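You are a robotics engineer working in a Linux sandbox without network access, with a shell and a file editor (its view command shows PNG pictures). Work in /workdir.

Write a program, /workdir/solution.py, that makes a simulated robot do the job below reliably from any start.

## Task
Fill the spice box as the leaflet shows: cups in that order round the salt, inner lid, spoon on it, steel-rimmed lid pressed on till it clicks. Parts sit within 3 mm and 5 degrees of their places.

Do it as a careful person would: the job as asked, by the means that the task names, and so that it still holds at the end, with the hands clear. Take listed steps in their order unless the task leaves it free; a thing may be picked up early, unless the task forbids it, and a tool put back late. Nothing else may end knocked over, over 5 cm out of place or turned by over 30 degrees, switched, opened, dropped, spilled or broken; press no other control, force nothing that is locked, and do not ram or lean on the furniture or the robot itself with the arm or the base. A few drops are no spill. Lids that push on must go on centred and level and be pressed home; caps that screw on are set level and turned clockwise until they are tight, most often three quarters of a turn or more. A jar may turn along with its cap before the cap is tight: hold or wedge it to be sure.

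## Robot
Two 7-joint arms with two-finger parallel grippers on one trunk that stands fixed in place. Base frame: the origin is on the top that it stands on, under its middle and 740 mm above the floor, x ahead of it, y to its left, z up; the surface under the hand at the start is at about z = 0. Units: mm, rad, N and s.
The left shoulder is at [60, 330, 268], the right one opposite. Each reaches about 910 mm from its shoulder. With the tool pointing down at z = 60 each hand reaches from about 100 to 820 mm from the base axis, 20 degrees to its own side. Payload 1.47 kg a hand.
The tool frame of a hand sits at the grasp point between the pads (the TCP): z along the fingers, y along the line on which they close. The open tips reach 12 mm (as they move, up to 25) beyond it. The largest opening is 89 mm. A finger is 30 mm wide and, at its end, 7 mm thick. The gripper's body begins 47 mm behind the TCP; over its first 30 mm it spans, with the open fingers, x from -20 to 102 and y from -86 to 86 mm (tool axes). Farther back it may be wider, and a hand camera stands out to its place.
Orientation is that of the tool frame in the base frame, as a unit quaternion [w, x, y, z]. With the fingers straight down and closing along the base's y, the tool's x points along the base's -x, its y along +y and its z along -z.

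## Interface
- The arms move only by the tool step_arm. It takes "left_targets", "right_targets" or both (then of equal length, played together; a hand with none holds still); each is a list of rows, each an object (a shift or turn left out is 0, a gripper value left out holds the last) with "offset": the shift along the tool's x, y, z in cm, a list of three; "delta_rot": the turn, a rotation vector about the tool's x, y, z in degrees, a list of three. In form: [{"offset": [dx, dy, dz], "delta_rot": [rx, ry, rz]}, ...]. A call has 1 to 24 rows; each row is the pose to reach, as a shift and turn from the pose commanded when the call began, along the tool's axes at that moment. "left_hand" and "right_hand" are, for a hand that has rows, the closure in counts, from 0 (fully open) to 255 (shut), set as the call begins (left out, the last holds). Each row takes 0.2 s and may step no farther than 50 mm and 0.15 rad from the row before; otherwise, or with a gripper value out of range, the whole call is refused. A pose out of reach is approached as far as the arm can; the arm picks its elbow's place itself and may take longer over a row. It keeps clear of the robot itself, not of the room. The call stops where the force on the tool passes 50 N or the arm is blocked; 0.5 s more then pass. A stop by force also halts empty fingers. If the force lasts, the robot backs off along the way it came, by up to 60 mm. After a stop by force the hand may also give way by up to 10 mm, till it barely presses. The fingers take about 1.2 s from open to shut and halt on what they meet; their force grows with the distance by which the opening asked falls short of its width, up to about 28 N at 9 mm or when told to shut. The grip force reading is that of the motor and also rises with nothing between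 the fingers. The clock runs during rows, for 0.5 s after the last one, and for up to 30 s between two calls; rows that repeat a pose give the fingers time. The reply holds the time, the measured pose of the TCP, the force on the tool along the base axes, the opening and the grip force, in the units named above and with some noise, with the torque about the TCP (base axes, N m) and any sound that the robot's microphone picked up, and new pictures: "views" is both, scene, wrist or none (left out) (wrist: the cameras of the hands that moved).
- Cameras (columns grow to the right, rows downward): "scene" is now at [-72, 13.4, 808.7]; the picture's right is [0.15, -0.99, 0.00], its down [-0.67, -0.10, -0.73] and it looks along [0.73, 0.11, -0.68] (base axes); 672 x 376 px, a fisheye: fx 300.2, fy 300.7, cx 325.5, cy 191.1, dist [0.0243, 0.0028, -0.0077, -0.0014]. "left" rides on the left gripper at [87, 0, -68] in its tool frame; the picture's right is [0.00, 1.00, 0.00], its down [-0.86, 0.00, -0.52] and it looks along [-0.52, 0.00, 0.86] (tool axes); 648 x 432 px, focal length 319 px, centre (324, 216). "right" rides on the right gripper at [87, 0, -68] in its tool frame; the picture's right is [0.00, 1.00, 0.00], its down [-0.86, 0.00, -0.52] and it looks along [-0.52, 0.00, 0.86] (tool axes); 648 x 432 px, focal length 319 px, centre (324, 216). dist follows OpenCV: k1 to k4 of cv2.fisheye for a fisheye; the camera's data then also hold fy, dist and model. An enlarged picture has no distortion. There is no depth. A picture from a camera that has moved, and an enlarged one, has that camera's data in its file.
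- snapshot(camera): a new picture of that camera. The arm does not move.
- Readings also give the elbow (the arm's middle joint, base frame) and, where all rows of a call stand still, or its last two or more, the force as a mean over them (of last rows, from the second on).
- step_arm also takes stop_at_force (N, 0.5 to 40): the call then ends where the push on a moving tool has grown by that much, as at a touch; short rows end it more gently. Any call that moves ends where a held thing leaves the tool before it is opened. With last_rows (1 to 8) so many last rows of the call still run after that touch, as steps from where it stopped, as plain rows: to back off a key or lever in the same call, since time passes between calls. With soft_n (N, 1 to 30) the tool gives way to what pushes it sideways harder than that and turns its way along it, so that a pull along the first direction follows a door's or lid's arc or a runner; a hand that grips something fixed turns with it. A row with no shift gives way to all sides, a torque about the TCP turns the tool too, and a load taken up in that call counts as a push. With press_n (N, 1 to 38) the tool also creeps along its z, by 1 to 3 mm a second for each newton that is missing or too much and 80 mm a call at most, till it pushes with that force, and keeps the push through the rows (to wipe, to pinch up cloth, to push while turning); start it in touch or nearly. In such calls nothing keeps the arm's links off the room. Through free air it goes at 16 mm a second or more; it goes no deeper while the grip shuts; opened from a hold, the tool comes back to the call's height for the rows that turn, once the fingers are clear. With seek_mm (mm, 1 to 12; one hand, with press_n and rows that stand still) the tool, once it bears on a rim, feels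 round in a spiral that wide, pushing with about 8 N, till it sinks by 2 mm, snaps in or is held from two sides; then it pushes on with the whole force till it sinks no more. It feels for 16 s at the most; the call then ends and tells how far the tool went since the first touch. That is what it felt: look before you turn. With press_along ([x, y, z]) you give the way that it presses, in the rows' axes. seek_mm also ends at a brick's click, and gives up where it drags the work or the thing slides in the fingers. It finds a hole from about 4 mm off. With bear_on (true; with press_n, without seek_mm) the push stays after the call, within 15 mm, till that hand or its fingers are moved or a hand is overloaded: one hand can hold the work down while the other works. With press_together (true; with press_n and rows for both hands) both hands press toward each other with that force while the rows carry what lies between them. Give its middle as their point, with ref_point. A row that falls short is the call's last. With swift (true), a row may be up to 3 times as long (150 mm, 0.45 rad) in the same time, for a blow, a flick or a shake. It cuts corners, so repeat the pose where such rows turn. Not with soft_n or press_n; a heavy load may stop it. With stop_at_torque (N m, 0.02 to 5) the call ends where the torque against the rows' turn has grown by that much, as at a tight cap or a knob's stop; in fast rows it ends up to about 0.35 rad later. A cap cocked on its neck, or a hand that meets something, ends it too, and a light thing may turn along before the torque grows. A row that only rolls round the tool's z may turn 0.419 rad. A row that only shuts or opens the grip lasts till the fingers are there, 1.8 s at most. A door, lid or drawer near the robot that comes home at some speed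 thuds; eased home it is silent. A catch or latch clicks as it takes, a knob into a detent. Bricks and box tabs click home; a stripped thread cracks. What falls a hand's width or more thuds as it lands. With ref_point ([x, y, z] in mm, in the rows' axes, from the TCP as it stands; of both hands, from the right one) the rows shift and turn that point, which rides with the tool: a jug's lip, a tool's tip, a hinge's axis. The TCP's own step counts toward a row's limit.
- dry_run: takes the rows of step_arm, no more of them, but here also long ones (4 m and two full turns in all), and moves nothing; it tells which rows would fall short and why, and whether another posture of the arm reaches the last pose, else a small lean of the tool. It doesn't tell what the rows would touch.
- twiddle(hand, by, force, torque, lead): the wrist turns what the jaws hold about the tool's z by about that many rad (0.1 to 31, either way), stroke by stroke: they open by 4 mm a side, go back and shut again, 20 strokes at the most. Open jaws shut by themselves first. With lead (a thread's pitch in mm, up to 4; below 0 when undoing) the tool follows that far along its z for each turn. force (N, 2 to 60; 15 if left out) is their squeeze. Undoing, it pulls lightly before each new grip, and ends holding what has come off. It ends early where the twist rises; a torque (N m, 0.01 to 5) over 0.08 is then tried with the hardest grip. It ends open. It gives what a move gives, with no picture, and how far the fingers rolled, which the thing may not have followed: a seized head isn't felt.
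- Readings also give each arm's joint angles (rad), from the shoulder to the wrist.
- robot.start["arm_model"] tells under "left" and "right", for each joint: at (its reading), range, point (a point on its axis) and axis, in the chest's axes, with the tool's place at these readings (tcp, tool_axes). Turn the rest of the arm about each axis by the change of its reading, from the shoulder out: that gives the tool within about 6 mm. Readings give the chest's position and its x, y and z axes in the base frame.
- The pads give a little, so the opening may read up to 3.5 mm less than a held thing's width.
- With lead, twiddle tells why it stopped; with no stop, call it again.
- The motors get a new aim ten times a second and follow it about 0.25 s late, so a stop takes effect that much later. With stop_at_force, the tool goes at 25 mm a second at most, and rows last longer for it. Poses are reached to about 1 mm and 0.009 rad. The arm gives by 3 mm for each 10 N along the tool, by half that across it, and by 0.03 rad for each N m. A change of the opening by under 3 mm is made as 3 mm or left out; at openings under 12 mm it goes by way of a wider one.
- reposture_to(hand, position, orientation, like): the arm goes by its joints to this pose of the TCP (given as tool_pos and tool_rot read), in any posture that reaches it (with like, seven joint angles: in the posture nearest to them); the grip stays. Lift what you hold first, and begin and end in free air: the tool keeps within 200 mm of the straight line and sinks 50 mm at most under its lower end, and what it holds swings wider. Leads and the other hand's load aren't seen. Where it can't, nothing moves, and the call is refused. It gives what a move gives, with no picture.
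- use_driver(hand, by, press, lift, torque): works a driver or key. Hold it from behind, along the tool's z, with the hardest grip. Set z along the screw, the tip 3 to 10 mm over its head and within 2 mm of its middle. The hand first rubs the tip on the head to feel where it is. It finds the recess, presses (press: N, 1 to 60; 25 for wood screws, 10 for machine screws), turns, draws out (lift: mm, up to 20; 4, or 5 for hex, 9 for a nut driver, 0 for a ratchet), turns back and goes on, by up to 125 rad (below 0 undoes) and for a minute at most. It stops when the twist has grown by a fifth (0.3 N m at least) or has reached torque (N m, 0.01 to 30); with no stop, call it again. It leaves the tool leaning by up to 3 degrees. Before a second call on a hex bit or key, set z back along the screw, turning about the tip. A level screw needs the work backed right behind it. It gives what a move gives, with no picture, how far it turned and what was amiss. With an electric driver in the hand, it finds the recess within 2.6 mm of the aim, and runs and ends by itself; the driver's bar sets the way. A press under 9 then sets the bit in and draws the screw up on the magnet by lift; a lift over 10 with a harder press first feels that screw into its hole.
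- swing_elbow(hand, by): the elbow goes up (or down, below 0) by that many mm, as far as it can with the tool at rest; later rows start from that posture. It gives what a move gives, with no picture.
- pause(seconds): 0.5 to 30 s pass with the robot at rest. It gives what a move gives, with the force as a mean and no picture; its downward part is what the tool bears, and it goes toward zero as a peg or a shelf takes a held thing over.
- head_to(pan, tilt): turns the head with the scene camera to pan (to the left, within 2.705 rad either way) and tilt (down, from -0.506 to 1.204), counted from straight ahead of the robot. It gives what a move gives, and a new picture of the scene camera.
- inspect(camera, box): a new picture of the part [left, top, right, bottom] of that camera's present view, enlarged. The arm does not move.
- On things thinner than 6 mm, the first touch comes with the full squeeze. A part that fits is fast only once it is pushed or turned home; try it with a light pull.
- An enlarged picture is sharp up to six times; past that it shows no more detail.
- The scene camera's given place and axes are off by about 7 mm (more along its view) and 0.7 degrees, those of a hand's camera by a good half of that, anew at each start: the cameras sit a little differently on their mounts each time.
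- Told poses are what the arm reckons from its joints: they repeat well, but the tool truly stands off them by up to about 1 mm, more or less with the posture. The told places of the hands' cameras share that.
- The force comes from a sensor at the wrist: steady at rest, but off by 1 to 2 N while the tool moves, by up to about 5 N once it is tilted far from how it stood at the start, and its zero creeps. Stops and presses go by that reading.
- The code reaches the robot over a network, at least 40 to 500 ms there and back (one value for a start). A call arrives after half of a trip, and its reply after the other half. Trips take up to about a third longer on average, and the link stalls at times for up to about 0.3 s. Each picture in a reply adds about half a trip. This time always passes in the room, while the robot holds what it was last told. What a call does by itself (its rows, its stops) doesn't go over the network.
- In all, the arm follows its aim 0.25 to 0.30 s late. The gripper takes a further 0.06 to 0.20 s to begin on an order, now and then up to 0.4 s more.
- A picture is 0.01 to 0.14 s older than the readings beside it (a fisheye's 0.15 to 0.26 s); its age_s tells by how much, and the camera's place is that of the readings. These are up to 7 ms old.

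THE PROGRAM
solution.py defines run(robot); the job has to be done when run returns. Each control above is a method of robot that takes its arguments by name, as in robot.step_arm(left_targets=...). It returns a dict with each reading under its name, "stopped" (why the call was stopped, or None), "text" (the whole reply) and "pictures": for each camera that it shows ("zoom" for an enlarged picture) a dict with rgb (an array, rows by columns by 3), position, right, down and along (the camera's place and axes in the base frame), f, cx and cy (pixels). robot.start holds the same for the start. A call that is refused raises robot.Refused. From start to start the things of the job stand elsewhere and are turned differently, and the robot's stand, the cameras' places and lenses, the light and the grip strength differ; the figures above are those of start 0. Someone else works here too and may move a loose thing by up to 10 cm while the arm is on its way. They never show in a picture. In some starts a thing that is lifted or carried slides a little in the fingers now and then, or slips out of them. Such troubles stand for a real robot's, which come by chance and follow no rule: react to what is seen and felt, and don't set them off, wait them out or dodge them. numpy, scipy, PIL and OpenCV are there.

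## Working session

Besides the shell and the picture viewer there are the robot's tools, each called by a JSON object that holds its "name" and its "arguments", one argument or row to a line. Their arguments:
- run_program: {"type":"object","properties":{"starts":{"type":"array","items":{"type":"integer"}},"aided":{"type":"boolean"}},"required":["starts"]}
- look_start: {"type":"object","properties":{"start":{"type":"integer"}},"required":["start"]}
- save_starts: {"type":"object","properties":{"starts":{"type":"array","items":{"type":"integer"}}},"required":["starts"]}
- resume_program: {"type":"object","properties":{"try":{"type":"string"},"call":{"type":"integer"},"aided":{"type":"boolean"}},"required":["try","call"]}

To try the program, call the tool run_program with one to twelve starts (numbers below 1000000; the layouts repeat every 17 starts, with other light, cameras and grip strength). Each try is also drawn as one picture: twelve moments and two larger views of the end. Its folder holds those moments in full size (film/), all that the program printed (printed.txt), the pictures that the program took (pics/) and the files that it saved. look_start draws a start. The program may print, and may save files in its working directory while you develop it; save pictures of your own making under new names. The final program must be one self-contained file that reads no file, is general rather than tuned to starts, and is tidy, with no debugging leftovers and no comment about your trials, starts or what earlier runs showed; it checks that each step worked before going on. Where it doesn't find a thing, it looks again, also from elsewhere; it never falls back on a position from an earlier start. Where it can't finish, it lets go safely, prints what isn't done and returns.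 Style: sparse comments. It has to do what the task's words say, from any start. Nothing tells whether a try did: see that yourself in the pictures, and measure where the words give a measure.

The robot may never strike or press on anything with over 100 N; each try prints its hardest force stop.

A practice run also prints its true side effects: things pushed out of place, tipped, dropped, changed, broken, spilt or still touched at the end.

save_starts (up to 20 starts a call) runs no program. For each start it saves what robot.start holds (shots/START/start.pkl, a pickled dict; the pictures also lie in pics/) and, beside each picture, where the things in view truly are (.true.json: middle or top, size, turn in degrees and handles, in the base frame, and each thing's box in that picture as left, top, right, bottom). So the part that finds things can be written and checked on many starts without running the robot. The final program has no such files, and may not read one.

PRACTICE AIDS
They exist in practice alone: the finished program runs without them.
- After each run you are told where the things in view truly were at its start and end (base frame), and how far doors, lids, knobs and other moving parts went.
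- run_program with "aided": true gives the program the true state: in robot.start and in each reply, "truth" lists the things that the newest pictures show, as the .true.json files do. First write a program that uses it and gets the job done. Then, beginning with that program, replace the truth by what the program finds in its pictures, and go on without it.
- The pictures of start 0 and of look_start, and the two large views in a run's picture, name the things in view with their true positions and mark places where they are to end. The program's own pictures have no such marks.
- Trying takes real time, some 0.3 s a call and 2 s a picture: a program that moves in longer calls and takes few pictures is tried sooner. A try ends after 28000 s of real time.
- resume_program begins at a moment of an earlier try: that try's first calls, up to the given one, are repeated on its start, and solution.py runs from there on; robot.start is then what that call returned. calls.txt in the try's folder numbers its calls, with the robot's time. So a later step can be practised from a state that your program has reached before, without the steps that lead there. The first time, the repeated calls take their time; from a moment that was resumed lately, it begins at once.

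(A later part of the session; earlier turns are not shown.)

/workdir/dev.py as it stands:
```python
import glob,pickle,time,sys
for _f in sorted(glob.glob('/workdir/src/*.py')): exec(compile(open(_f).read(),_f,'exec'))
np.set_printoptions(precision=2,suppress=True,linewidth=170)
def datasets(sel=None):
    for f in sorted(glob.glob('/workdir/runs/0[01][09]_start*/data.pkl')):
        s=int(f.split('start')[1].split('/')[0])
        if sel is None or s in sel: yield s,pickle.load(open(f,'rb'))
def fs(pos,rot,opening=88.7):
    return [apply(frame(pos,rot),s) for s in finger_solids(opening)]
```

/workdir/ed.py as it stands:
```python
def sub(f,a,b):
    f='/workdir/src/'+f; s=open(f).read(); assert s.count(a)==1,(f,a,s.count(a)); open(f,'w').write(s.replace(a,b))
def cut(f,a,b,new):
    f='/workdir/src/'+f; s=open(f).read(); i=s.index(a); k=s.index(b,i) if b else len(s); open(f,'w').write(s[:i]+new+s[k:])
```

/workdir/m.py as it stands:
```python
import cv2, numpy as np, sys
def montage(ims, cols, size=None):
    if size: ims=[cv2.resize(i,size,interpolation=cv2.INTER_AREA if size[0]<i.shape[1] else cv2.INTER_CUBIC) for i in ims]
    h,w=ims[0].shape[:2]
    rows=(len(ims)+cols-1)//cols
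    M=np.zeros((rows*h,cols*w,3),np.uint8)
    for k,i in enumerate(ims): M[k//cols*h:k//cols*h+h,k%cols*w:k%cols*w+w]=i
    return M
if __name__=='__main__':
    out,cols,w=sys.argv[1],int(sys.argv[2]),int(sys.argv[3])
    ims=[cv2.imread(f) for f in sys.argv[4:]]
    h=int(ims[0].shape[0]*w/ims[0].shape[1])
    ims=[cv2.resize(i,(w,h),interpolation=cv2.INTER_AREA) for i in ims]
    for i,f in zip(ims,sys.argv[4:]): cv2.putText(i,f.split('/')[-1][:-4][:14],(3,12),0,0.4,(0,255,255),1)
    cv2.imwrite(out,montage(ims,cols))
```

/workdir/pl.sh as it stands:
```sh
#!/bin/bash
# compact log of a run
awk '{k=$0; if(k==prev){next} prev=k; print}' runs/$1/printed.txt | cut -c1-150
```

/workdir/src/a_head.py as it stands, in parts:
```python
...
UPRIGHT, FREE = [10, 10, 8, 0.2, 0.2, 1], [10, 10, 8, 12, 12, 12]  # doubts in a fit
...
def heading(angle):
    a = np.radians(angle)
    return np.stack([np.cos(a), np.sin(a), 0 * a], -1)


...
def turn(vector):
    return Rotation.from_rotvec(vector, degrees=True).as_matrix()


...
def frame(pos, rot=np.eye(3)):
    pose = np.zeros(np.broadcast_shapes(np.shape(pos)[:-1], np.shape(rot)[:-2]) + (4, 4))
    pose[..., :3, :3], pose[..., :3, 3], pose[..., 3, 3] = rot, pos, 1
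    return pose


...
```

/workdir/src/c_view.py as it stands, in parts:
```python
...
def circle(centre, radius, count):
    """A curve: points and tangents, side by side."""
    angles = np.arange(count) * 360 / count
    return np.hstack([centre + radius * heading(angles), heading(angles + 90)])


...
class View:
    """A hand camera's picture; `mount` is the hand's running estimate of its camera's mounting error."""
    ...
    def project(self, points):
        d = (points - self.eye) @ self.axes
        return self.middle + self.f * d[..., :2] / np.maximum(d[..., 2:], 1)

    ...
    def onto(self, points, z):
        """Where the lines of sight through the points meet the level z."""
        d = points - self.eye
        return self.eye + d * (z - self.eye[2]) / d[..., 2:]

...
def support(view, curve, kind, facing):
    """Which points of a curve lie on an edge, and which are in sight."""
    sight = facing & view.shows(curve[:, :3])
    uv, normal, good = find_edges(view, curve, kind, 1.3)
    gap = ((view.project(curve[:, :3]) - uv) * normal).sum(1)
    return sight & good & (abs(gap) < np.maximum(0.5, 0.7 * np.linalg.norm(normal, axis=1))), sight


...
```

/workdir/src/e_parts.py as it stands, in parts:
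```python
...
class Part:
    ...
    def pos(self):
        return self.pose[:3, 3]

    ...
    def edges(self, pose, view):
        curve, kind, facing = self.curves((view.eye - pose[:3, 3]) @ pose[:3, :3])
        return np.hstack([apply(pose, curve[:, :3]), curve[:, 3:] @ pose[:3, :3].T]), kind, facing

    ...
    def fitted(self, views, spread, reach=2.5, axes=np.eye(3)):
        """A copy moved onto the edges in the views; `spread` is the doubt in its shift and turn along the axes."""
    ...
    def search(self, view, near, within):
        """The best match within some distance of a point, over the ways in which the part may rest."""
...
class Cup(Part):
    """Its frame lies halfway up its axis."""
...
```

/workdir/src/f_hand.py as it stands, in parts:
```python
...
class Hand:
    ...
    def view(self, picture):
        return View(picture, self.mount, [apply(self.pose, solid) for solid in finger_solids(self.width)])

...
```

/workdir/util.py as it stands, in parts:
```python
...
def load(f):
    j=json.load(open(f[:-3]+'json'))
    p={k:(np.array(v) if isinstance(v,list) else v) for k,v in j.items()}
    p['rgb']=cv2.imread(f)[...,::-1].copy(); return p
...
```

{"name": "run_program", "arguments": {
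  "starts": [0,1,16,15]
}}

```text
start 0: the program ran to its end; ended at 440 s after 302 calls; force stops 0; side effects: none; picture: runs/014_start0/film.png
truly, at the start (base frame, mm): round spice box middle [340.0, -50.0, 37.0], turned -90.0 degrees; turmeric cup middle [215.0, -207.0, 29.0], turned 28.0 degrees; mustard seed cup middle [156.0, -17.0, 17.0], turned -114.0 degrees; chilli powder cup middle [184.0, 297.0, 23.0], turned -128.0 degrees; urad dal cup middle [179.0, -331.0, 17.0], turned 117.0 degrees; cumin seed cup middle [500.0, 0.0, 29.0], turned -90.0 degrees; red lentil cup middle [237.0, 146.0, 29.0], turned 2.0 degrees; cardamom cup middle [495.0, -65.0, 29.0], turned -103.0 degrees; coriander seed cup middle [286.0, -295.0, 29.0], turned 171.0 degrees; salt cup middle [301.0, 358.0, 29.0], turned 158.0 degrees; flat inner lid middle [420.0, 195.0, 22.0], turned -90.0 degrees; brass spice spoon middle [308.0, -428.0, 26.0], turned -90.0 degrees; deep window lid middle [485.0, -332.0, 36.0], turned 22.0 degrees; spice box leaflet middle [646.0, 161.0, 133.0], turned -90.0 degrees; blue work board middle [370.0, -50.0, 10.0], turned -90.0 degrees
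truly, at the end (base frame, mm): round spice box middle [340.0, -50.0, 37.0], turned -90.0 degrees; turmeric cup middle [407.0, -50.0, 33.0], turned 59.0 degrees; mustard seed cup middle [388.0, -2.0, 33.0], turned -140.0 degrees; chilli powder cup middle [340.0, 17.0, 33.0], turned -54.0 degrees; urad dal cup middle [292.0, -4.0, 33.0], turned -91.0 degrees; cumin seed cup middle [273.0, -50.0, 33.0], turned -70.0 degrees; red lentil cup middle [292.0, -98.0, 33.0], turned -14.0 degrees; cardamom cup middle [340.0, -118.0, 33.0], turned -150.0 degrees; coriander seed cup middle [387.0, -97.0, 33.0], turned -175.0 degrees; salt cup middle [340.0, -49.0, 33.0], turned 85.0 degrees; flat inner lid middle [339.0, -51.0, 60.0], turned -130.0 degrees; brass spice spoon middle [308.0, -428.0, 26.0], turned -90.0 degrees; deep window lid middle [485.0, -332.0, 36.0], turned 22.0 degrees

start 1: the program ran to its end; ended at 474 s after 305 calls; force stops 0; side effects: none; picture: runs/014_start1/film.png
truly, at the start (base frame, mm): round spice box middle [340.0, -150.0, 37.0], turned -90.0 degrees; turmeric cup middle [217.0, -576.0, 29.0], turned -70.0 degrees; mustard seed cup middle [215.0, 215.0, 29.0], turned 87.0 degrees; chilli powder cup middle [254.0, 79.0, 29.0], turned -96.0 degrees; cumin seed cup middle [484.0, -52.0, 29.0], turned 168.0 degrees; red lentil cup middle [172.0, 15.0, 17.0], turned -103.0 degrees; cardamom cup middle [509.0, -192.0, 29.0], turned 73.0 degrees; coriander seed cup middle [152.0, -238.0, 17.0], turned -83.0 degrees; salt cup middle [233.0, 294.0, 25.0], turned 171.0 degrees; flat inner lid middle [420.0, 95.0, 22.0], turned -90.0 degrees; brass spice spoon middle [308.0, -528.0, 26.0], turned -90.0 degrees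; deep window lid middle [480.0, -381.0, 36.0], turned 90.0 degrees; spice box leaflet middle [645.0, 50.0, 133.0], turned -90.0 degrees; blue work board middle [370.0, -150.0, 10.0], turned -90.0 degrees
truly, at the end (base frame, mm): round spice box middle [340.0, -150.0, 37.0], turned -90.0 degrees; turmeric cup middle [407.0, -150.0, 33.0], turned 20.0 degrees; mustard seed cup middle [387.0, -103.0, 33.0], turned 48.0 degrees; chilli powder cup middle [340.0, -84.0, 33.0], turned -92.0 degrees; urad dal cup middle [294.0, -102.0, 33.0], turned 170.0 degrees; cumin seed cup middle [273.0, -151.0, 33.0], turned 141.0 degrees; red lentil cup middle [292.0, -198.0, 33.0], turned -98.0 degrees; cardamom cup middle [340.0, -216.0, 33.0], turned 17.0 degrees; coriander seed cup middle [387.0, -197.0, 33.0], turned -153.0 degrees; salt cup middle [340.0, -149.0, 33.0], turned 99.0 degrees; flat inner lid middle [340.0, -150.0, 60.0], turned -120.0 degrees; brass spice spoon middle [308.0, -528.0, 26.0], turned -90.0 degrees; deep window lid middle [480.0, -381.0, 36.0], turned 90.0 degrees

start 16: the program ran to its end; ended at 311 s after 165 calls; force stops 0; side effects: none; picture: runs/014_start16/film.png
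truly, at the start (base frame, mm): round spice box middle [340.0, -50.0, 37.0], turned -90.0 degrees; turmeric cup middle [247.0, -411.0, 29.0], turned -100.0 degrees; mustard seed cup middle [162.0, 376.0, 20.0], turned 80.0 degrees; chilli powder cup middle [166.0, -205.0, 17.0], turned 21.0 degrees; urad dal cup middle [223.0, -518.0, 20.0], turned 174.0 degrees; cumin seed cup middle [500.0, 0.0, 29.0], turned -90.0 degrees; red lentil cup middle [299.0, 398.0, 22.0], turned -15.0 degrees; cardamom cup middle [509.0, -134.0, 29.0], turned 93.0 degrees; coriander seed cup middle [213.0, -301.0, 29.0], turned 64.0 degrees; salt cup middle [165.0, 207.0, 17.0], turned -169.0 degrees; flat inner lid middle [420.0, 195.0, 22.0], turned -90.0 degrees; brass spice spoon middle [308.0, -428.0, 26.0], turned -90.0 degrees; deep window lid middle [482.0, -354.0, 36.0], turned 127.0 degrees; spice box leaflet middle [645.0, 150.0, 133.0], turned -90.0 degrees; blue work board middle [370.0, -50.0, 10.0], turned -90.0 degrees
truly, at the end (base frame, mm): round spice box middle [340.0, -50.0, 37.0], turned -90.0 degrees; turmeric cup middle [247.0, -411.0, 29.0], turned -100.0 degrees; mustard seed cup middle [162.0, 376.0, 20.0], turned 80.0 degrees; chilli powder cup middle [166.0, -205.0, 17.0], turned 21.0 degrees; urad dal cup middle [223.0, -518.0, 20.0], turned 174.0 degrees; cumin seed cup middle [500.0, 0.0, 29.0], turned -90.0 degrees; red lentil cup middle [299.0, 398.0, 22.0], turned -15.0 degrees; cardamom cup middle [509.0, -134.0, 29.0], turned 93.0 degrees; coriander seed cup middle [213.0, -301.0, 29.0], turned 64.0 degrees; salt cup middle [165.0, 207.0, 17.0], turned -169.0 degrees; flat inner lid middle [420.0, 195.0, 22.0], turned -90.0 degrees; brass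 spice spoon middle [308.0, -428.0, 26.0], turned -90.0 degrees; deep window lid middle [482.0, -354.0, 36.0], turned 127.0 degrees

start 15: the program ran to its end; ended at 283 s after 216 calls; force stops 0; side effects: none; picture: runs/014_start15/film.png
truly, at the start (base frame, mm): round spice box middle [340.0, 50.0, 37.0], turned -90.0 degrees; turmeric cup middle [173.0, -248.0, 17.0], turned 176.0 degrees; mustard seed cup middle [156.0, 248.0, 17.0], turned -20.0 degrees; chilli powder cup middle [181.0, 3.0, 17.0], turned 169.0 degrees; urad dal cup middle [147.0, -81.0, 17.0], turned -93.0 degrees; cumin seed cup middle [494.0, 132.0, 29.0], turned 119.0 degrees; red lentil cup middle [147.0, 106.0, 17.0], turned -19.0 degrees; cardamom cup middle [559.0, -38.0, 22.0], turned 94.0 degrees; coriander seed cup middle [186.0, -362.0, 23.0], turned -78.0 degrees; salt cup middle [316.0, 450.0, 29.0], turned -69.0 degrees; flat inner lid middle [420.0, 295.0, 22.0], turned -90.0 degrees; brass spice spoon middle [308.0, -328.0, 26.0], turned -90.0 degrees; deep window lid middle [506.0, -223.0, 36.0], turned 52.0 degrees; blue work board middle [370.0, 50.0, 10.0], turned -90.0 degrees; spice box leaflet middle [647.0, 247.0, 133.0], turned -89.0 degrees
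truly, at the end (base frame, mm): round spice box middle [340.0, 50.0, 37.0], turned -90.0 degrees; turmeric cup middle [407.0, 50.0, 33.0], turned -152.0 degrees; mustard seed cup middle [387.0, 98.0, 33.0], turned 11.0 degrees; chilli powder cup middle [340.0, 117.0, 33.0], turned -147.0 degrees; urad dal cup middle [293.0, 96.0, 33.0], turned -108.0 degrees; cumin seed cup middle [494.0, 132.0, 29.0], turned 119.0 degrees; red lentil cup middle [147.0, 106.0, 17.0], turned -19.0 degrees; cardamom cup middle [560.0, -38.0, 22.0], turned 94.0 degrees; coriander seed cup middle [186.0, -362.0, 23.0], turned -78.0 degrees; salt cup middle [340.0, 49.0, 33.0], turned -143.0 degrees; flat inner lid middle [420.0, 295.0, 22.0], turned -90.0 degrees; brass spice spoon middle [308.0, -328.0, 26.0], turned -90.0 degrees; deep window lid middle [506.0, -223.0, 36.0], turned 52.0 degrees
```

```bash
cd /workdir && ./pl.sh 014_start0 | grep -v "^   spot" | grep -v colour | sed -n '24,200p' | grep -v "^   near\|^   grip" | cut -c1-110; echo ======; ./pl.sh 014_start1 | grep -v colour | tail -32 | cut -c1-110
```

```text
   coriander seed [ 289. -293.   26.] 0 [ 2. 15.] 2.0
 plan salt True left 1.6 side -15 lean 0 [-0.1 -0.8  0.   2.9 -0.   1.  -0.4]
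   see salt [301.4 358.4  29.5] 0.1 0.87
   in hand [ 1.8 -0.  -1. ] 1.9 0.66
   box 0.89 [340.08 -49.39  12.2    0.08]
   down 1.9 0.0 True [ 0.7 -0.1] [0.7, -1.8, -0.3]
   see salt [340.5 -47.6  31.5] 0.0 0.7
DONE salt 106.7 [ 0.4  1.8 -1.7]
 plan urad dal True right 3.7 side -15 lean 24 [-0.1 -0.6 -0.   2.7  0.   1.4  0.1]
   see urad dal [ 181.8 -331.6   18.7] 0.1 0.89
   in hand [-0.2  1.1 -0.5] 2.5 0.87
   box 0.83 [340.23 -49.41  12.29   0.37]
   down 1.1 0.0 True [-0.2  0.4] [-0.6, 0.9, -0.2]
   see urad dal [291.3  -2.   34.5] 0.1 0.77
DONE urad dal 138.9 [-0.9 -0.1  1.2]
 plan chilli powder False left 6.7 side -28 lean 17 [ 0.7 -0.3  0.1  2.6  3.  -1.  -2.7]
   see chilli powder [184.2 296.9  22.9] 26.6 0.95
   in hand [ 2.7 -0.4 -2.3] 0.7 0.7
   down 0.7 0.0 True [0.7 0.5] [0.5, -0.2, 0.1]
   see chilli powder [251.6 295.9  29. ] 0.7 0.91
 plan chilli powder True right 4.9 side 120 lean 1 [ 1.3  0.7 -0.   1.2 -0.   1.2 -0.8]
   see chilli powder [251.6 296.3  30.3] 0.1 0.9
Trying again: the chilli powder is not where it was
 plan chilli powder True right 4.8 side 120 lean 0 [ 1.3  0.7 -0.   1.2 -0.   1.2 -0.8]
   see chilli powder [259.8 301.4  15.5] 0.0 0.12
   see chilli powder [308.5 341.   29.9] 0.1 0.88
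 plan chilli powder True left 4.9 side 150 lean 0 [-0.  -0.7 -0.   2.9  0.   1.   2.6]
   see chilli powder [308.5 340.   30. ] 0.1 0.9
   in hand [-0.2  0.2  0.4] 0.6 0.92
   box 0.82 [339.79 -49.55  12.59   0.09]
   down 0.8 10.0 False [-0.2 -0.4] [0.1, 0.0, -0.3]
   see chilli powder [339.3  17.6  32.3] 0.0 0.72
DONE chilli powder 225.8 [-0.4 -0.3 -1.3]
 plan mustard seed True right 4.2 side 75 lean 0 [ 1.3 -0.4  0.   2.6 -0.   0.9 -0. ]
   see mustard seed [156.  -16.3  16.4] 0.0 0.83
   in hand [-1.5 -0.6  0.8] 1.3 0.81
   box 0.78 [340.22 -49.5   12.48   0.4 ]
   down -0.5 10.6 False [-0.3 -0.5] [-0.1, -0.2, -0.4]
   see mustard seed [387.5  -2.1  30.9] 0.0 0.84
DONE mustard seed 256.5 [-0.1 -0.7 -2.6]
 plan turmeric True left 4.6 side -30 lean 0 [ 1.3  0.4  0.   1.8 -0.   1.   0.8]
   see turmeric [ 215.7 -206.5   29.3] 0.1 0.92
   in hand [-0.5 -0.5  0.6] 0.9 0.79
   box 0.68 [339.73 -49.24  12.13   0.02]
   down 0.1 11.1 False [-0.1  0.8] [-0.2, -0.1, -0.3]
   see turmeric [406.9 -49.4  31.4] 0.0 0.71
DONE turmeric 287.5 [-0.3 -0.2 -1.7]
 plan coriander seed True left 4.9 side -60 lean 0 [ 1.2  0.8  0.   1.1 -0.   1.2  0.2]
   see coriander seed [ 286.9 -295.    29.9] 0.1 0.89
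   in hand [-0.1 -0.4 -1. ] 1.8 0.67
   box 0.67 [339.87 -48.95  12.09   0.02]
   down -1.1 11.6 False [-1.  -0.2] [-0.1, 0.0, -0.1]
   see coriander seed [386.2 -96.6  31.6] 0.0 0.84
DONE coriander seed 315.5 [-1.4  0.1 -1.5]
 plan cardamom True right 7.0 side -45 lean 1 [ 0.6  0.2  0.   2.  -0.   1.   1.4]
   see cardamom [495.4 -64.7  29. ] 0.1 0.9
   in hand [-2.5  0.   0.7] 3.5 0.69
   box 0.61 [339.95 -49.27  11.8    0.27]
   down 0.2 10.7 False [0.3 0.1] [-0.2, 0.9, 0.3]
   see cardamom [ 340.6 -117.5   31.7] 0.0 0.85
DONE cardamom 343.1 [ 0.3 -0.7 -1.1]
 plan red lentil True left 4.8 side 240 lean 0 [ 0.8 -0.7  0.   2.9  0.   1.  -1.3]
   see red lentil [236.  145.4  30.3] 0.1 0.93
   in hand [-3.   0.   1.1] 3.1 0.64
   box 0.73 [340.48 -49.4   12.05  -0.02]
   down 1.1 10.3 True [-0.   0.5] [0.6, 0.6, -0.3]
   see red lentil [292.  -97.4  32.1] 0.0 0.81
DONE red lentil 373.6 [-0.8 -0.3 -0.9]
 plan cumin seed True right 4.6 side 165 lean 0 [ 0.7  0.3 -0.   1.8 -0.   1.  -2.2]
   see cumin seed [499.5   0.8  29.2] 0.1 0.84
   in hand [-2.1  1.   1.1] 2.8 0.62
   box 0.5 [340.   -49.25  11.86   0.33]
   down 0.3 10.1 False [0.3 0.8] [0.6, 0.1, -0.7]
   see cumin seed [272.9 -49.5  31.8] 0.0 0.82
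DONE cumin seed 403.3 [ 0.4  0.1 -1.1]
 plan inner lid True left 0.8 side 100 lean 0 [ 0.4 -0.2 -0.   2.5  0.   0.9  2.1]
   see inner lid [419.3 196.6  12.9] 0.3 0.87
   in hand [-0.1 -0.9  0.1] 0.3 0.8
   box 0.61 [339.73 -49.    12.37   0.18]
   down 0.6 0.0 True [-0.5 -0.5] [-0.1, 0.5, 0.9]
   see inner lid [328.7 -66.1  10. ] 0.5 0.34
   see inner lid [334.  -63.7  22.3] 1.4 0.34
   see inner lid [334.5 -54.3  23.6] 1.5 0.6
Trying again: no way to take the inner lid
Stopped, because the inner lid could not be placed. Not done: inner lid, spoon, steel-rimmed lid
                                                                                                              
======
DONE cardamom 378.3 [ 0.3  0.3 -0.9]
 plan red lentil True left 4.2 side 225 lean 0 [ 1.2 -0.4 -0.   2.6  0.   0.9 -1.1]
   see red lentil [171.4  15.1  17.7] 0.1 0.88
   near [171.2  15.1  18.1] 0.2 0.9
   grip 42.3 [-0.2  0.3 -0.2]
   in hand [-1.4  0.4  1. ] 1.8 0.62
   box 0.69 [ 339.95 -148.87   11.94   -0.11]
   down -0.4 9.9 False [ 0.7 -0.7] [0.4, -0.5, 0.1]
   see red lentil [ 292.1 -197.2   32.6] 0.0 0.79
DONE red lentil 410.9 [-0.  -0.6 -0.4]
 plan cumin seed True left 4.7 side 210 lean 0 [ 0.7  0.4  0.   1.7  0.   1.  -1.9]
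   see cumin seed [482.8 -51.8  29.7] 0.0 0.9
   near [482.7 -51.9  29.9] 0.2 0.88
   grip 42.9 [0.4 0.2 0.6]
   in hand [-2.9  0.3  1.1] 3.4 0.65
   box 0.67 [ 340.1  -149.17   11.67   -0.17]
   down 1.1 10.9 False [-0.  -0.2] [0.2, -0.4, 0.3]
   see cumin seed [ 272.3 -149.7   32.5] 0.0 0.76
DONE cumin seed 439.1 [-0.3 -0.8 -0.1]
 plan inner lid True left 0.9 side -60 lean 0 [ 0.6 -0.  -0.   2.3  0.   0.9 -0.5]
   see inner lid [419.9  94.6  13. ] 0.0 0.94
   near [419.9  94.5  13. ] 0.0 0.94
   grip 17.7 [ 0.4  0.6 -0.1]
   in hand [-0.2  0.  -0.3] 0.4 0.89
   box 0.57 [ 339.56 -149.98   11.94    0.  ]
   down 1.1 0.0 True [-0.1 -0.1] [0.1, -0.6, 0.8]
   see inner lid [ 339.5 -124.9    1.8] 1.6 0.37
   see inner lid [ 340.1 -123.4   -0.3] 1.4 0.36
   see inner lid [ 334.2 -153.1   23.8] 0.9 0.57
Trying again: no way to take the inner lid
Stopped, because the inner lid could not be placed. Not done: inner lid, spoon, steel-rimmed lid
                                                                                                              
```

```bash
cd /workdir && ./pl.sh 014_start16 | grep -v colour | head -75 | cut -c1-130; echo ======; ./pl.sh 014_start15 | grep -v colour | tail -22 | cut -c1-200
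```

```text
   spot [514.  -2.  25.] [503.   5.  31.] 0 False 0.86
   spot [306. 402.  25.] [304. 402.  21.] 23 False 0.89
   spot [180. 216.  25.] [168. 211.  14.] 0 True 0.91
   spot [190. 364.  25.] [191. 360.  27.] 83 False 0.44
   spot [182. 364.  25.] [158. 373.  20.] 82 False 0.78
   spot [536. 360.  25.] [562. 374.  29.] 91 False 0.58
   spot [694. 156.  25.] [679. 190.  30.] 86 True 0.46
   spot [ 512. -136.   25.] [ 506. -136.   22.] 0 False 0.86
   spot [ 214. -304.   25.] [ 211. -303.   21.] 0 False 0.87
   spot [ 246. -416.   25.] [ 246. -412.   23.] 0 False 0.94
   spot [ 176. -206.   25.] [ 163. -207.    7.] 0 False 0.86
   spot [ 232. -492.   25.] [ 229. -511.   16.] 90 False 0.48
   spot [ 530. -456.   25.] [ 553. -481.   25.] 79 False 0.63
   spot [ 310. -460.   25.] [ 318. -430.   32.] 83 True 0.26
   spot [546. -68.  25.] [556. -38.  24.] 0 True 0.25
   spot [ 232. -488.   25.] [ 229. -511.   24.] 79 False 0.42
   spot [ 312. -460.   25.] [ 300. -426.   35.] 89 True 0.37
leaflet 0.71 [538. 148.   5.] 0
calibrate right 0.83 [339.43 -49.22  12.     0.2 ] [-1.55 -4.7  -9.23 -0.23  0.42 -0.09]
calibrate left 0.74 [339.28 -49.76  12.    -0.09] [ 3.61 -2.69 -1.14  0.16  0.08 -0.02]
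inner lid 0.8660254037844386 [419. 195.  16.]
spoon 0.921875 [ 307. -431.   12.]
steel-rimmed lid 1.0 [ 483. -354.    8.]
   turmeric [ 246. -412.   23.] 0 [  0. 211.] 0.0
   salt [168. 211.  14.] 0 [ 1. 68.] 1.0
   red lentil [304. 402.  21.] 23 [ 2. 94.] 2.0
   coriander seed [ 211. -303.   21.] 0 [ 0. 11.] 0.0
   cumin seed [503.   5.  31.] 0 [ 2. 12.] 2.0
   cardamom [ 506. -136.   22.] 0 [ 0. 64.] 0.0
   chilli powder [ 163. -207.    7.] 0 [  0. 122.] 0.0
 plan None False left 10.2 side -6 lean 14 [-1.  -0.4  0.6  2.6 -3.  -1.   2.5]
   out of reach left hand would fall short: row 2, 11, 12, 13, 14 (row 2: the arm would meet the robot's body; short by 42.0 mm an
 plan None False left 11.8 side -6 lean 8 [-0.8 -0.5  0.4  2.7 -3.  -1.   2.5]
   out of reach left hand would fall short: row 1, 2, 3, 11, 12, 13, 14 (row 1: the arm would meet the robot's body; short by 39.0
 plan None False left 11.9 side 174 lean 44 [-0.8 -0.1  0.8  2.4 -0.1  1.6  3. ]
   out of reach left hand would fall short: row 2 (row 2: the arm would meet the robot's body; short by 9.0 mm and 0.0 rad; anothe
 plan None False left 11.9 side -6 lean 20 [ 1.8  0.3 -2.1  2.5 -3.  -1.1  2.6]
   swing not clear [94. 79. 68. 59. 51. 60. 72. 80. 81. 73. 55. 37. 18. 21. 29. 40. 45. 41. 38. 28. 19. 34. 51. 72. 62.]
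   out of reach left hand would fall short: row 2 (row 2: the arm would meet the robot's body; short by 31.0 mm and 0.0 rad; anoth
 plan None False left 12.5 side -6 lean 26 [ 1.4  0.3 -1.6  2.4 -3.  -1.2  2.6]
   out of reach left hand would fall short: row 2 (row 2: the arm would meet the robot's body; short by 23.0 mm and 0.0 rad; anoth
 plan None False left 12.5 side 174 lean 44 [-0.2  0.5  0.2  2.   3.  -1.4  0. ]
   out of reach left hand would fall short: row 2 (row 2: the arm would meet the robot's body; short by 9.0 mm and 0.0 rad; anothe
Trying again: no way to take the cup
 plan None False left 10.2 side -6 lean 14 [-1.  -0.4  0.6  2.6 -3.  -1.   2.5]
   out of reach left hand would fall short: row 1, 2, 11, 12, 13, 14 (row 1: the arm would meet the robot's body; short by 6.0 mm 
 plan None False left 11.8 side -6 lean 8 [-0.8 -0.5  0.4  2.7 -3.  -1.   2.5]
   out of reach left hand would fall short: row 1, 2, 3, 11, 12, 13, 14 (row 1: the arm would meet the robot's body; short by 37.0
 plan None False left 11.9 side 174 lean 44 [-0.8 -0.1  0.8  2.4 -0.1  1.6  3. ]
   out of reach left hand would fall short: row 2 (row 2: the arm would meet the robot's body; short by 9.0 mm and 0.0 rad; anothe
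 plan None False left 11.9 side -6 lean 20 [ 1.8  0.3 -2.1  2.5 -3.  -1.1  2.6]
   swing not clear [94. 79. 66. 56. 49. 57. 73. 81. 79. 72. 55. 38. 18. 20. 29. 40. 46. 42. 39. 28. 21. 36. 52. 72. 62.]
   out of reach left hand would fall short: row 2 (row 2: the arm would meet the robot's body; short by 31.0 mm and 0.0 rad; anoth
 plan None False left 12.5 side -6 lean 26 [ 1.4  0.3 -1.6  2.4 -3.  -1.2  2.6]
   out of reach left hand would fall short: row 2 (row 2: the arm would meet the robot's body; short by 21.0 mm and 0.0 rad; anoth
 plan None False left 12.5 side 174 lean 44 [-0.2  0.5  0.2  2.   3.  -1.4  0. ]
   refused left [285. 360. 160.] [-0.2  0.5  0.2  2.   3.  -1.4  0. ] it found no way there; nothing moved
   out of reach left hand would fall short: row 2 (row 2: the arm would meet the robot's body; short by 9.0 mm and 0.0 rad; anothe
Trying again: no way to take the cup
 plan None False left 10.2 side -6 lean 14 [-1.  -0.4  0.6  2.6 -3.  -1.   2.5]
   refused left [187. 370. 160.] [-1.  -0.4  0.6  2.6 -3.  -1.   2.5] it found no way there; nothing moved
   out of reach left hand would fall short: row 1, 2, 12, 13, 14 (row 1: the arm would meet the robot's body; short by 4.0 mm and 
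 plan None False left 11.8 side -6 lean 8 [-0.8 -0.5  0.4  2.7 -3.  -1.   2.5]
   out of reach left hand would fall short: row 1, 2, 3, 12, 13, 14 (row 1: the arm would meet the robot's body; short by 38.0 mm 
 plan None False left 11.9 side 174 lean 44 [-0.8 -0.1  0.8  2.4 -0.1  1.6  3. ]
   out of reach left hand would fall short: row 2 (row 2: the arm would meet the robot's body; short by 9.0 mm and 0.0 rad; anothe
 plan None False left 11.9 side -6 lean 20 [ 1.8  0.3 -2.1  2.5 -3.  -1.1  2.6]
   swing not clear [94. 79. 67. 57. 50. 58. 72. 80. 80. 73. 55. 38. 18. 21. 30. 40. 47. 43. 39. 28. 20. 35. 52. 72. 62.]
   out of reach left hand would fall short: row 2 (row 2: the arm would meet the robot's body; short by 29.0 mm and 0.0 rad; anoth
 plan None False left 12.5 side -6 lean 26 [ 1.4  0.3 -1.6  2.4 -3.  -1.2  2.6]
   out of reach left hand would fall short: row 2 (row 2: the arm would meet the robot's body; short by 23.0 mm and 0.0 rad; anoth
 plan None False left 12.5 side 174 lean 44 [-0.2  0.5  0.2  2.   3.  -1.4  0. ]
   out of reach left hand would fall short: row 2 (row 2: the arm would meet the robot's body; short by 9.0 mm and 0.0 rad; anothe
Trying again: no way to take the cup
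 plan None False left 10.2 side -6 lean 14 [-1.  -0.4  0.6  2.6 -3.  -1.   2.5]
======
   box 0.81 [342.09  48.77  12.47  -0.23]
   down 0.5 10.5 False [-0.1 -0.4] [-0.1, 0.2, -0.3]
   see mustard seed [389.5  97.   32.3] 0.0 0.79
DONE mustard seed 226.8 [-0.5  0.7 -1.2]
 plan turmeric False right 3.2 side 30 lean 24 [ 0.6 -0.5 -0.   2.7  0.   1.4  0. ]
   see turmeric [ 175.7 -247.6   18.1] 0.1 0.99
   near [ 175.4 -248.    17.6] 0.3 0.99
   grip 42.0 [ 0.1 -0.2  0.2]
   in hand [ 0.8  0.6 -0.5] 0.5 0.8
   down 0.7 0.0 True [ 0.4 -0.4] [-0.1, 0.2, 0.9]
   see turmeric [ 269.7 -201.1   29.7] 0.2 0.95
 plan turmeric True left 4.7 side -30 lean 0 [1.2 0.4 0.  1.7 0.  1.  0.7]
   see turmeric [ 269.2 -200.7   29.6] 0.1 0.9
   near [ 269.1 -200.8   29.5] 0.2 0.89
   grip 43.2 [ 0.   0.4 -0.1]
   in hand [0.  0.2 0.5] 0.5 0.89
   box 0.78 [341.46  50.66  12.23   0.23]
   down -0.6 10.1 False [-0.2  0. ] [0.4, -0.5, -0.4]
   see turmeric [411.3  50.   39.2] 0.0 0.65
Trying again: no way to take the turmeric
Stopped, because the turmeric could not be placed. Not done: turmeric, coriander seed, cardamom, red lentil, cumin seed, inner lid, spoon, steel-rimme
                                                                                                                                                      
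```

```bash
cd /workdir
./pl.sh 014_start15 | grep "calib\|box\|see\|DONE" | cut -c1-130; ls runs/012_start0/pics | head -5; df -h . | tail -1; python3 - <<'E'
import pickle,json
D=pickle.load(open('/workdir/runs/010_start0/data.pkl','rb'))
print(D['truth'] if isinstance(D['truth'],list) else list(D['truth'].values())[:3])
E
```

```text
calibrate right 0.82 [341.7   48.96  12.    -0.21] [-3.89 -1.05  9.62  0.2  -0.54  0.27]
calibrate left 0.77 [341.03  50.29  12.     0.15] [ 4.03 -4.73 -3.3  -0.47  0.21 -0.32]
   cumin seed [500. 134.  30.] 0 [ 1. 15.] 1.0
   coriander seed [ 180. -361.   33.] 31 [ 2. 10.] 2.0
   mustard seed [162. 250.  11.] 0 [ 1. 42.] 1.0
   cumin seed [500. 134.  30.] 0 [ 1. 15.] 1.0
   coriander seed [ 180. -361.   33.] 31 [ 2. 10.] 2.0
   mustard seed [162. 250.  11.] 0 [ 1. 42.] 1.0
   see salt [315.8 450.6  30.4] 0.1 0.89
   box 0.87 [340.96  50.31  12.19   0.1 ]
   see salt [339.8  51.8  37.7] 0.0 0.72
   see salt [341.   49.2  32.2] 0.0 0.74
DONE salt 103.7 [ 0.  -1.1 -1. ]
   see urad dal [147.4 -80.4  19.1] 0.0 0.93
   box 0.95 [341.96  48.96  12.24  -0.17]
   see urad dal [295.1  96.3  33.3] 0.1 0.78
DONE urad dal 131.7 [ 0.7 -0.5  0.1]
   see chilli powder [182.5   4.1  17.3] 0.1 0.88
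   box 0.92 [341.05  50.06  12.34   0.15]
   see chilli powder [340.5 117.4  32.5] 0.0 0.73
DONE chilli powder 158.8 [-0.4 -0.2 -0.8]
 plan mustard seed False left 3.4 side -45 lean 24 [ 0.7 -0.5  0.   2.7 -0.   1.4 -0.1]
   see mustard seed [158.9 246.6  17.9] 0.1 0.92
   see mustard seed [269.9 220.1  29.5] 0.2 0.95
 plan mustard seed True right 4.7 side 60 lean 0 [ 1.2  0.5 -0.   1.6  0.   1.1  0.2]
   see mustard seed [269.7 219.5  29.1] 0.1 0.88
Trying again: the mustard seed is not where it was
 plan mustard seed True right 4.7 side 60 lean 0 [ 1.2  0.5  0.   1.6 -0.   1.1  0.2]
   see mustard seed [274.2 233.3  29. ] 0.0 0.0
   see mustard seed [287.9 292.2  28.5] 0.0 0.88
 plan mustard seed True right 4.9 side 60 lean 0 [1.2 0.7 0.  1.2 0.  1.2 0.2]
   see mustard seed [287.8 292.4  29.2] 0.1 0.9
   box 0.81 [342.09  48.77  12.47  -0.23]
   see mustard seed [389.5  97.   32.3] 0.0 0.79
DONE mustard seed 226.8 [-0.5  0.7 -1.2]
   see turmeric [ 175.7 -247.6   18.1] 0.1 0.99
   see turmeric [ 269.7 -201.1   29.7] 0.2 0.95
   see turmeric [ 269.2 -200.7   29.6] 0.1 0.9
   box 0.78 [341.46  50.66  12.23   0.23]
   see turmeric [411.3  50.   39.2] 0.0 0.65
Stopped, because the turmeric could not be placed. Not done: turmeric, coriander seed, cardamom, red lentil, cumin seed, inner lid
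000_left.json
000_left.png
000_right.json
000_right.png
000_scene.json
/dev/vda        252G  2.2G   80G   3% /
[{'name': 'round spice box', 'centre': [340.0, -50.0, 37.0], 'size': [212.0, 212.0, 50.0], 'yaw': -90.0, 'tilt': 0, 'foot_top_z': [12.0, 62.0]}, {'name': 'turmeric cup', 'centre': [215.0, -207.0, 29.0], 'size': [44.0, 42.0, 34.0], 'yaw': 28.0, 'tilt': 0, 'foot_top_z': [12.0, 46.0]}, {'name': 'mustard seed cup', 'centre': [156.0, -17.0, 17.0], 'size': [44.0, 42.0, 34.0], 'yaw': -114.0, 'tilt': 0, 'foot_top_z': [0.0, 34.0]}]
```

```bash
cd /workdir && cat util.py | head -30; ls runs/014_start16/pics | head -50 | tr '\n' ' '; python3 m.py /tmp/o.png 6 216 $(ls runs/014_start16/pics/*zoom.png | head -18)
```

```text
import cv2,json,numpy as np
def load(f):
    j=json.load(open(f[:-3]+'json'))
    p={k:(np.array(v) if isinstance(v,list) else v) for k,v in j.items()}
    p['rgb']=cv2.imread(f)[...,::-1].copy(); return p
def proj(pic,P):
    d=np.asarray(P,float)-pic['position']
    z=d@pic['along']
    return np.stack([pic['cx']+pic['f']*(d@pic['right'])/z, pic['cy']+pic['f']*(d@pic['down'])/z],-1)
def plane(pic,o,u,v,ur,vr,S,grid=10):
    a,b=np.meshgrid(np.arange(ur[0],ur[1],1/S),np.arange(vr[0],vr[1],1/S))
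    q=proj(pic,np.array(o)+a[...,None]*np.array(u)+b[...,None]*np.array(v)).astype('f4')
    im=cv2.remap(pic['rgb'][...,::-1],q[...,0],q[...,1],cv2.INTER_CUBIC)
    im=(255*(im/255.)**0.6).astype('u1')
    if grid:
        for t in range(int(np.ceil(ur[0]/grid))*grid,int(ur[1])+1,grid):
            for s in range(int(np.ceil(vr[0]/grid))*grid,int(vr[1])+1,grid):
                cv2.circle(im,(int((t-ur[0])*S),int((s-vr[0])*S)),1,(0,255,255),-1)
            cv2.putText(im,str(t),(int((t-ur[0])*S)-5,10),0,.35,(0,255,255))
        for s in range(int(np.ceil(vr[0]/grid))*grid,int(vr[1])+1,grid): cv2.putText(im,str(s),(0,int((s-vr[0])*S)+3),0,.35,(0,255,255))
    return im
000_left.json 000_left.png 000_right.json 000_right.png 000_scene.json 000_scene.png 004_left.json 004_left.png 005_zoom.json 005_zoom.png 006_zoom.json 006_zoom.png 007_zoom.json 007_zoom.png 008_zoom.json 008_zoom.png 011_left.json 011_left.png 012_zoom.json 012_zoom.png 013_zoom.json 013_zoom.png 014_zoom.json 014_zoom.png 018_right.json 018_right.png 019_zoom.json 019_zoom.png 020_zoom.json 020_zoom.png 021_zoom.json 021_zoom.png 023_zoom.json 023_zoom.png 024_zoom.json 024_zoom.png 025_zoom.json 025_zoom.png 026_zoom.json 026_zoom.png 027_zoom.json 027_zoom.png 031_right.json 031_right.png 032_zoom.json 032_zoom.png 033_zoom.json 033_zoom.png 035_right.json 035_right.png 
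```

View /tmp/o.png

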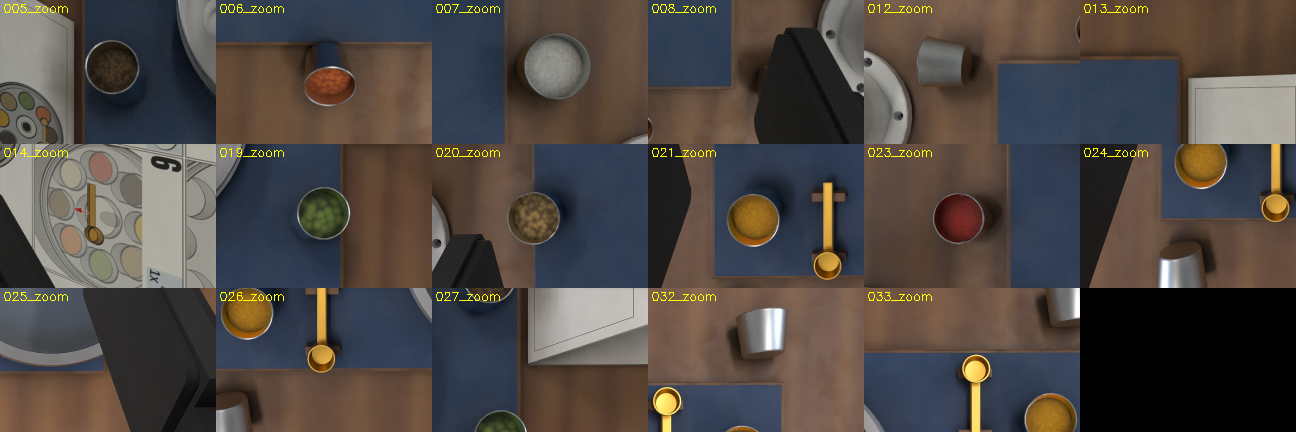

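```bash
cd /workdir && cat > viz.py <<'E'
from dev import *
from util import load
def draw(view,part,im=None,S=1):
    im=np.ascontiguousarray((255*(view.rgb/255)**0.7).astype('u1')[...,::-1]) if im is None else im
    c,k,f=part.edges(part.pose,view); a,s=support(view,c,k,f)
    for uv,ok,si in zip(view.project(c[:,:3]),a,s):
        if si: cv2.circle(im,(int(uv[0]*16),int(uv[1]*16)),24,(0,255,0) if ok else (0,0,255),-1,cv2.LINE_AA,4)
    cv2.putText(im,f'{part.quality:.2f} t{part.tilt:.0f} z{part.pos[2]:.0f}',(5,25),0,.8,(0,255,255),2)
    return im
def sheet(ims,cols=4,w=324,f='/tmp/o.png'):
    ims=[cv2.resize(i,(w,w*2//3),interpolation=cv2.INTER_AREA) for i in ims]
    while len(ims)%cols: ims.append(ims[0]*0)
    cv2.imwrite(f,np.vstack([np.hstack(ims[i:i+cols]) for i in range(0,len(ims),cols)]))
E
cat > t13.py <<'E'
from viz import *
ims=[]
v=View(load('runs/014_start16/pics/032_zoom.png'),np.array([-1.55,-4.7,-9.23,-0.23,0.42,-0.09])*0)
c=Cup().search(v,np.array([232,-488,25.]),34); ims.append(draw(v,c))
c=Cup().search(v,np.array([232,-488,25.]),45); ims.append(draw(v,c))
for z in (20,10):
    c=Cup(False); c.pose=frame(v.onto(np.array([229,-513,20.]),z),turn(83*heading(5))); c=c.fitted([v],FREE,4); ims.append(draw(v,c)); print(c.pos)
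sheet(ims,2,648)
E
python3 t13.py
```

```text
[ 226.12 -514.89    8.87]
[ 225.45 -516.37    6.11]
```

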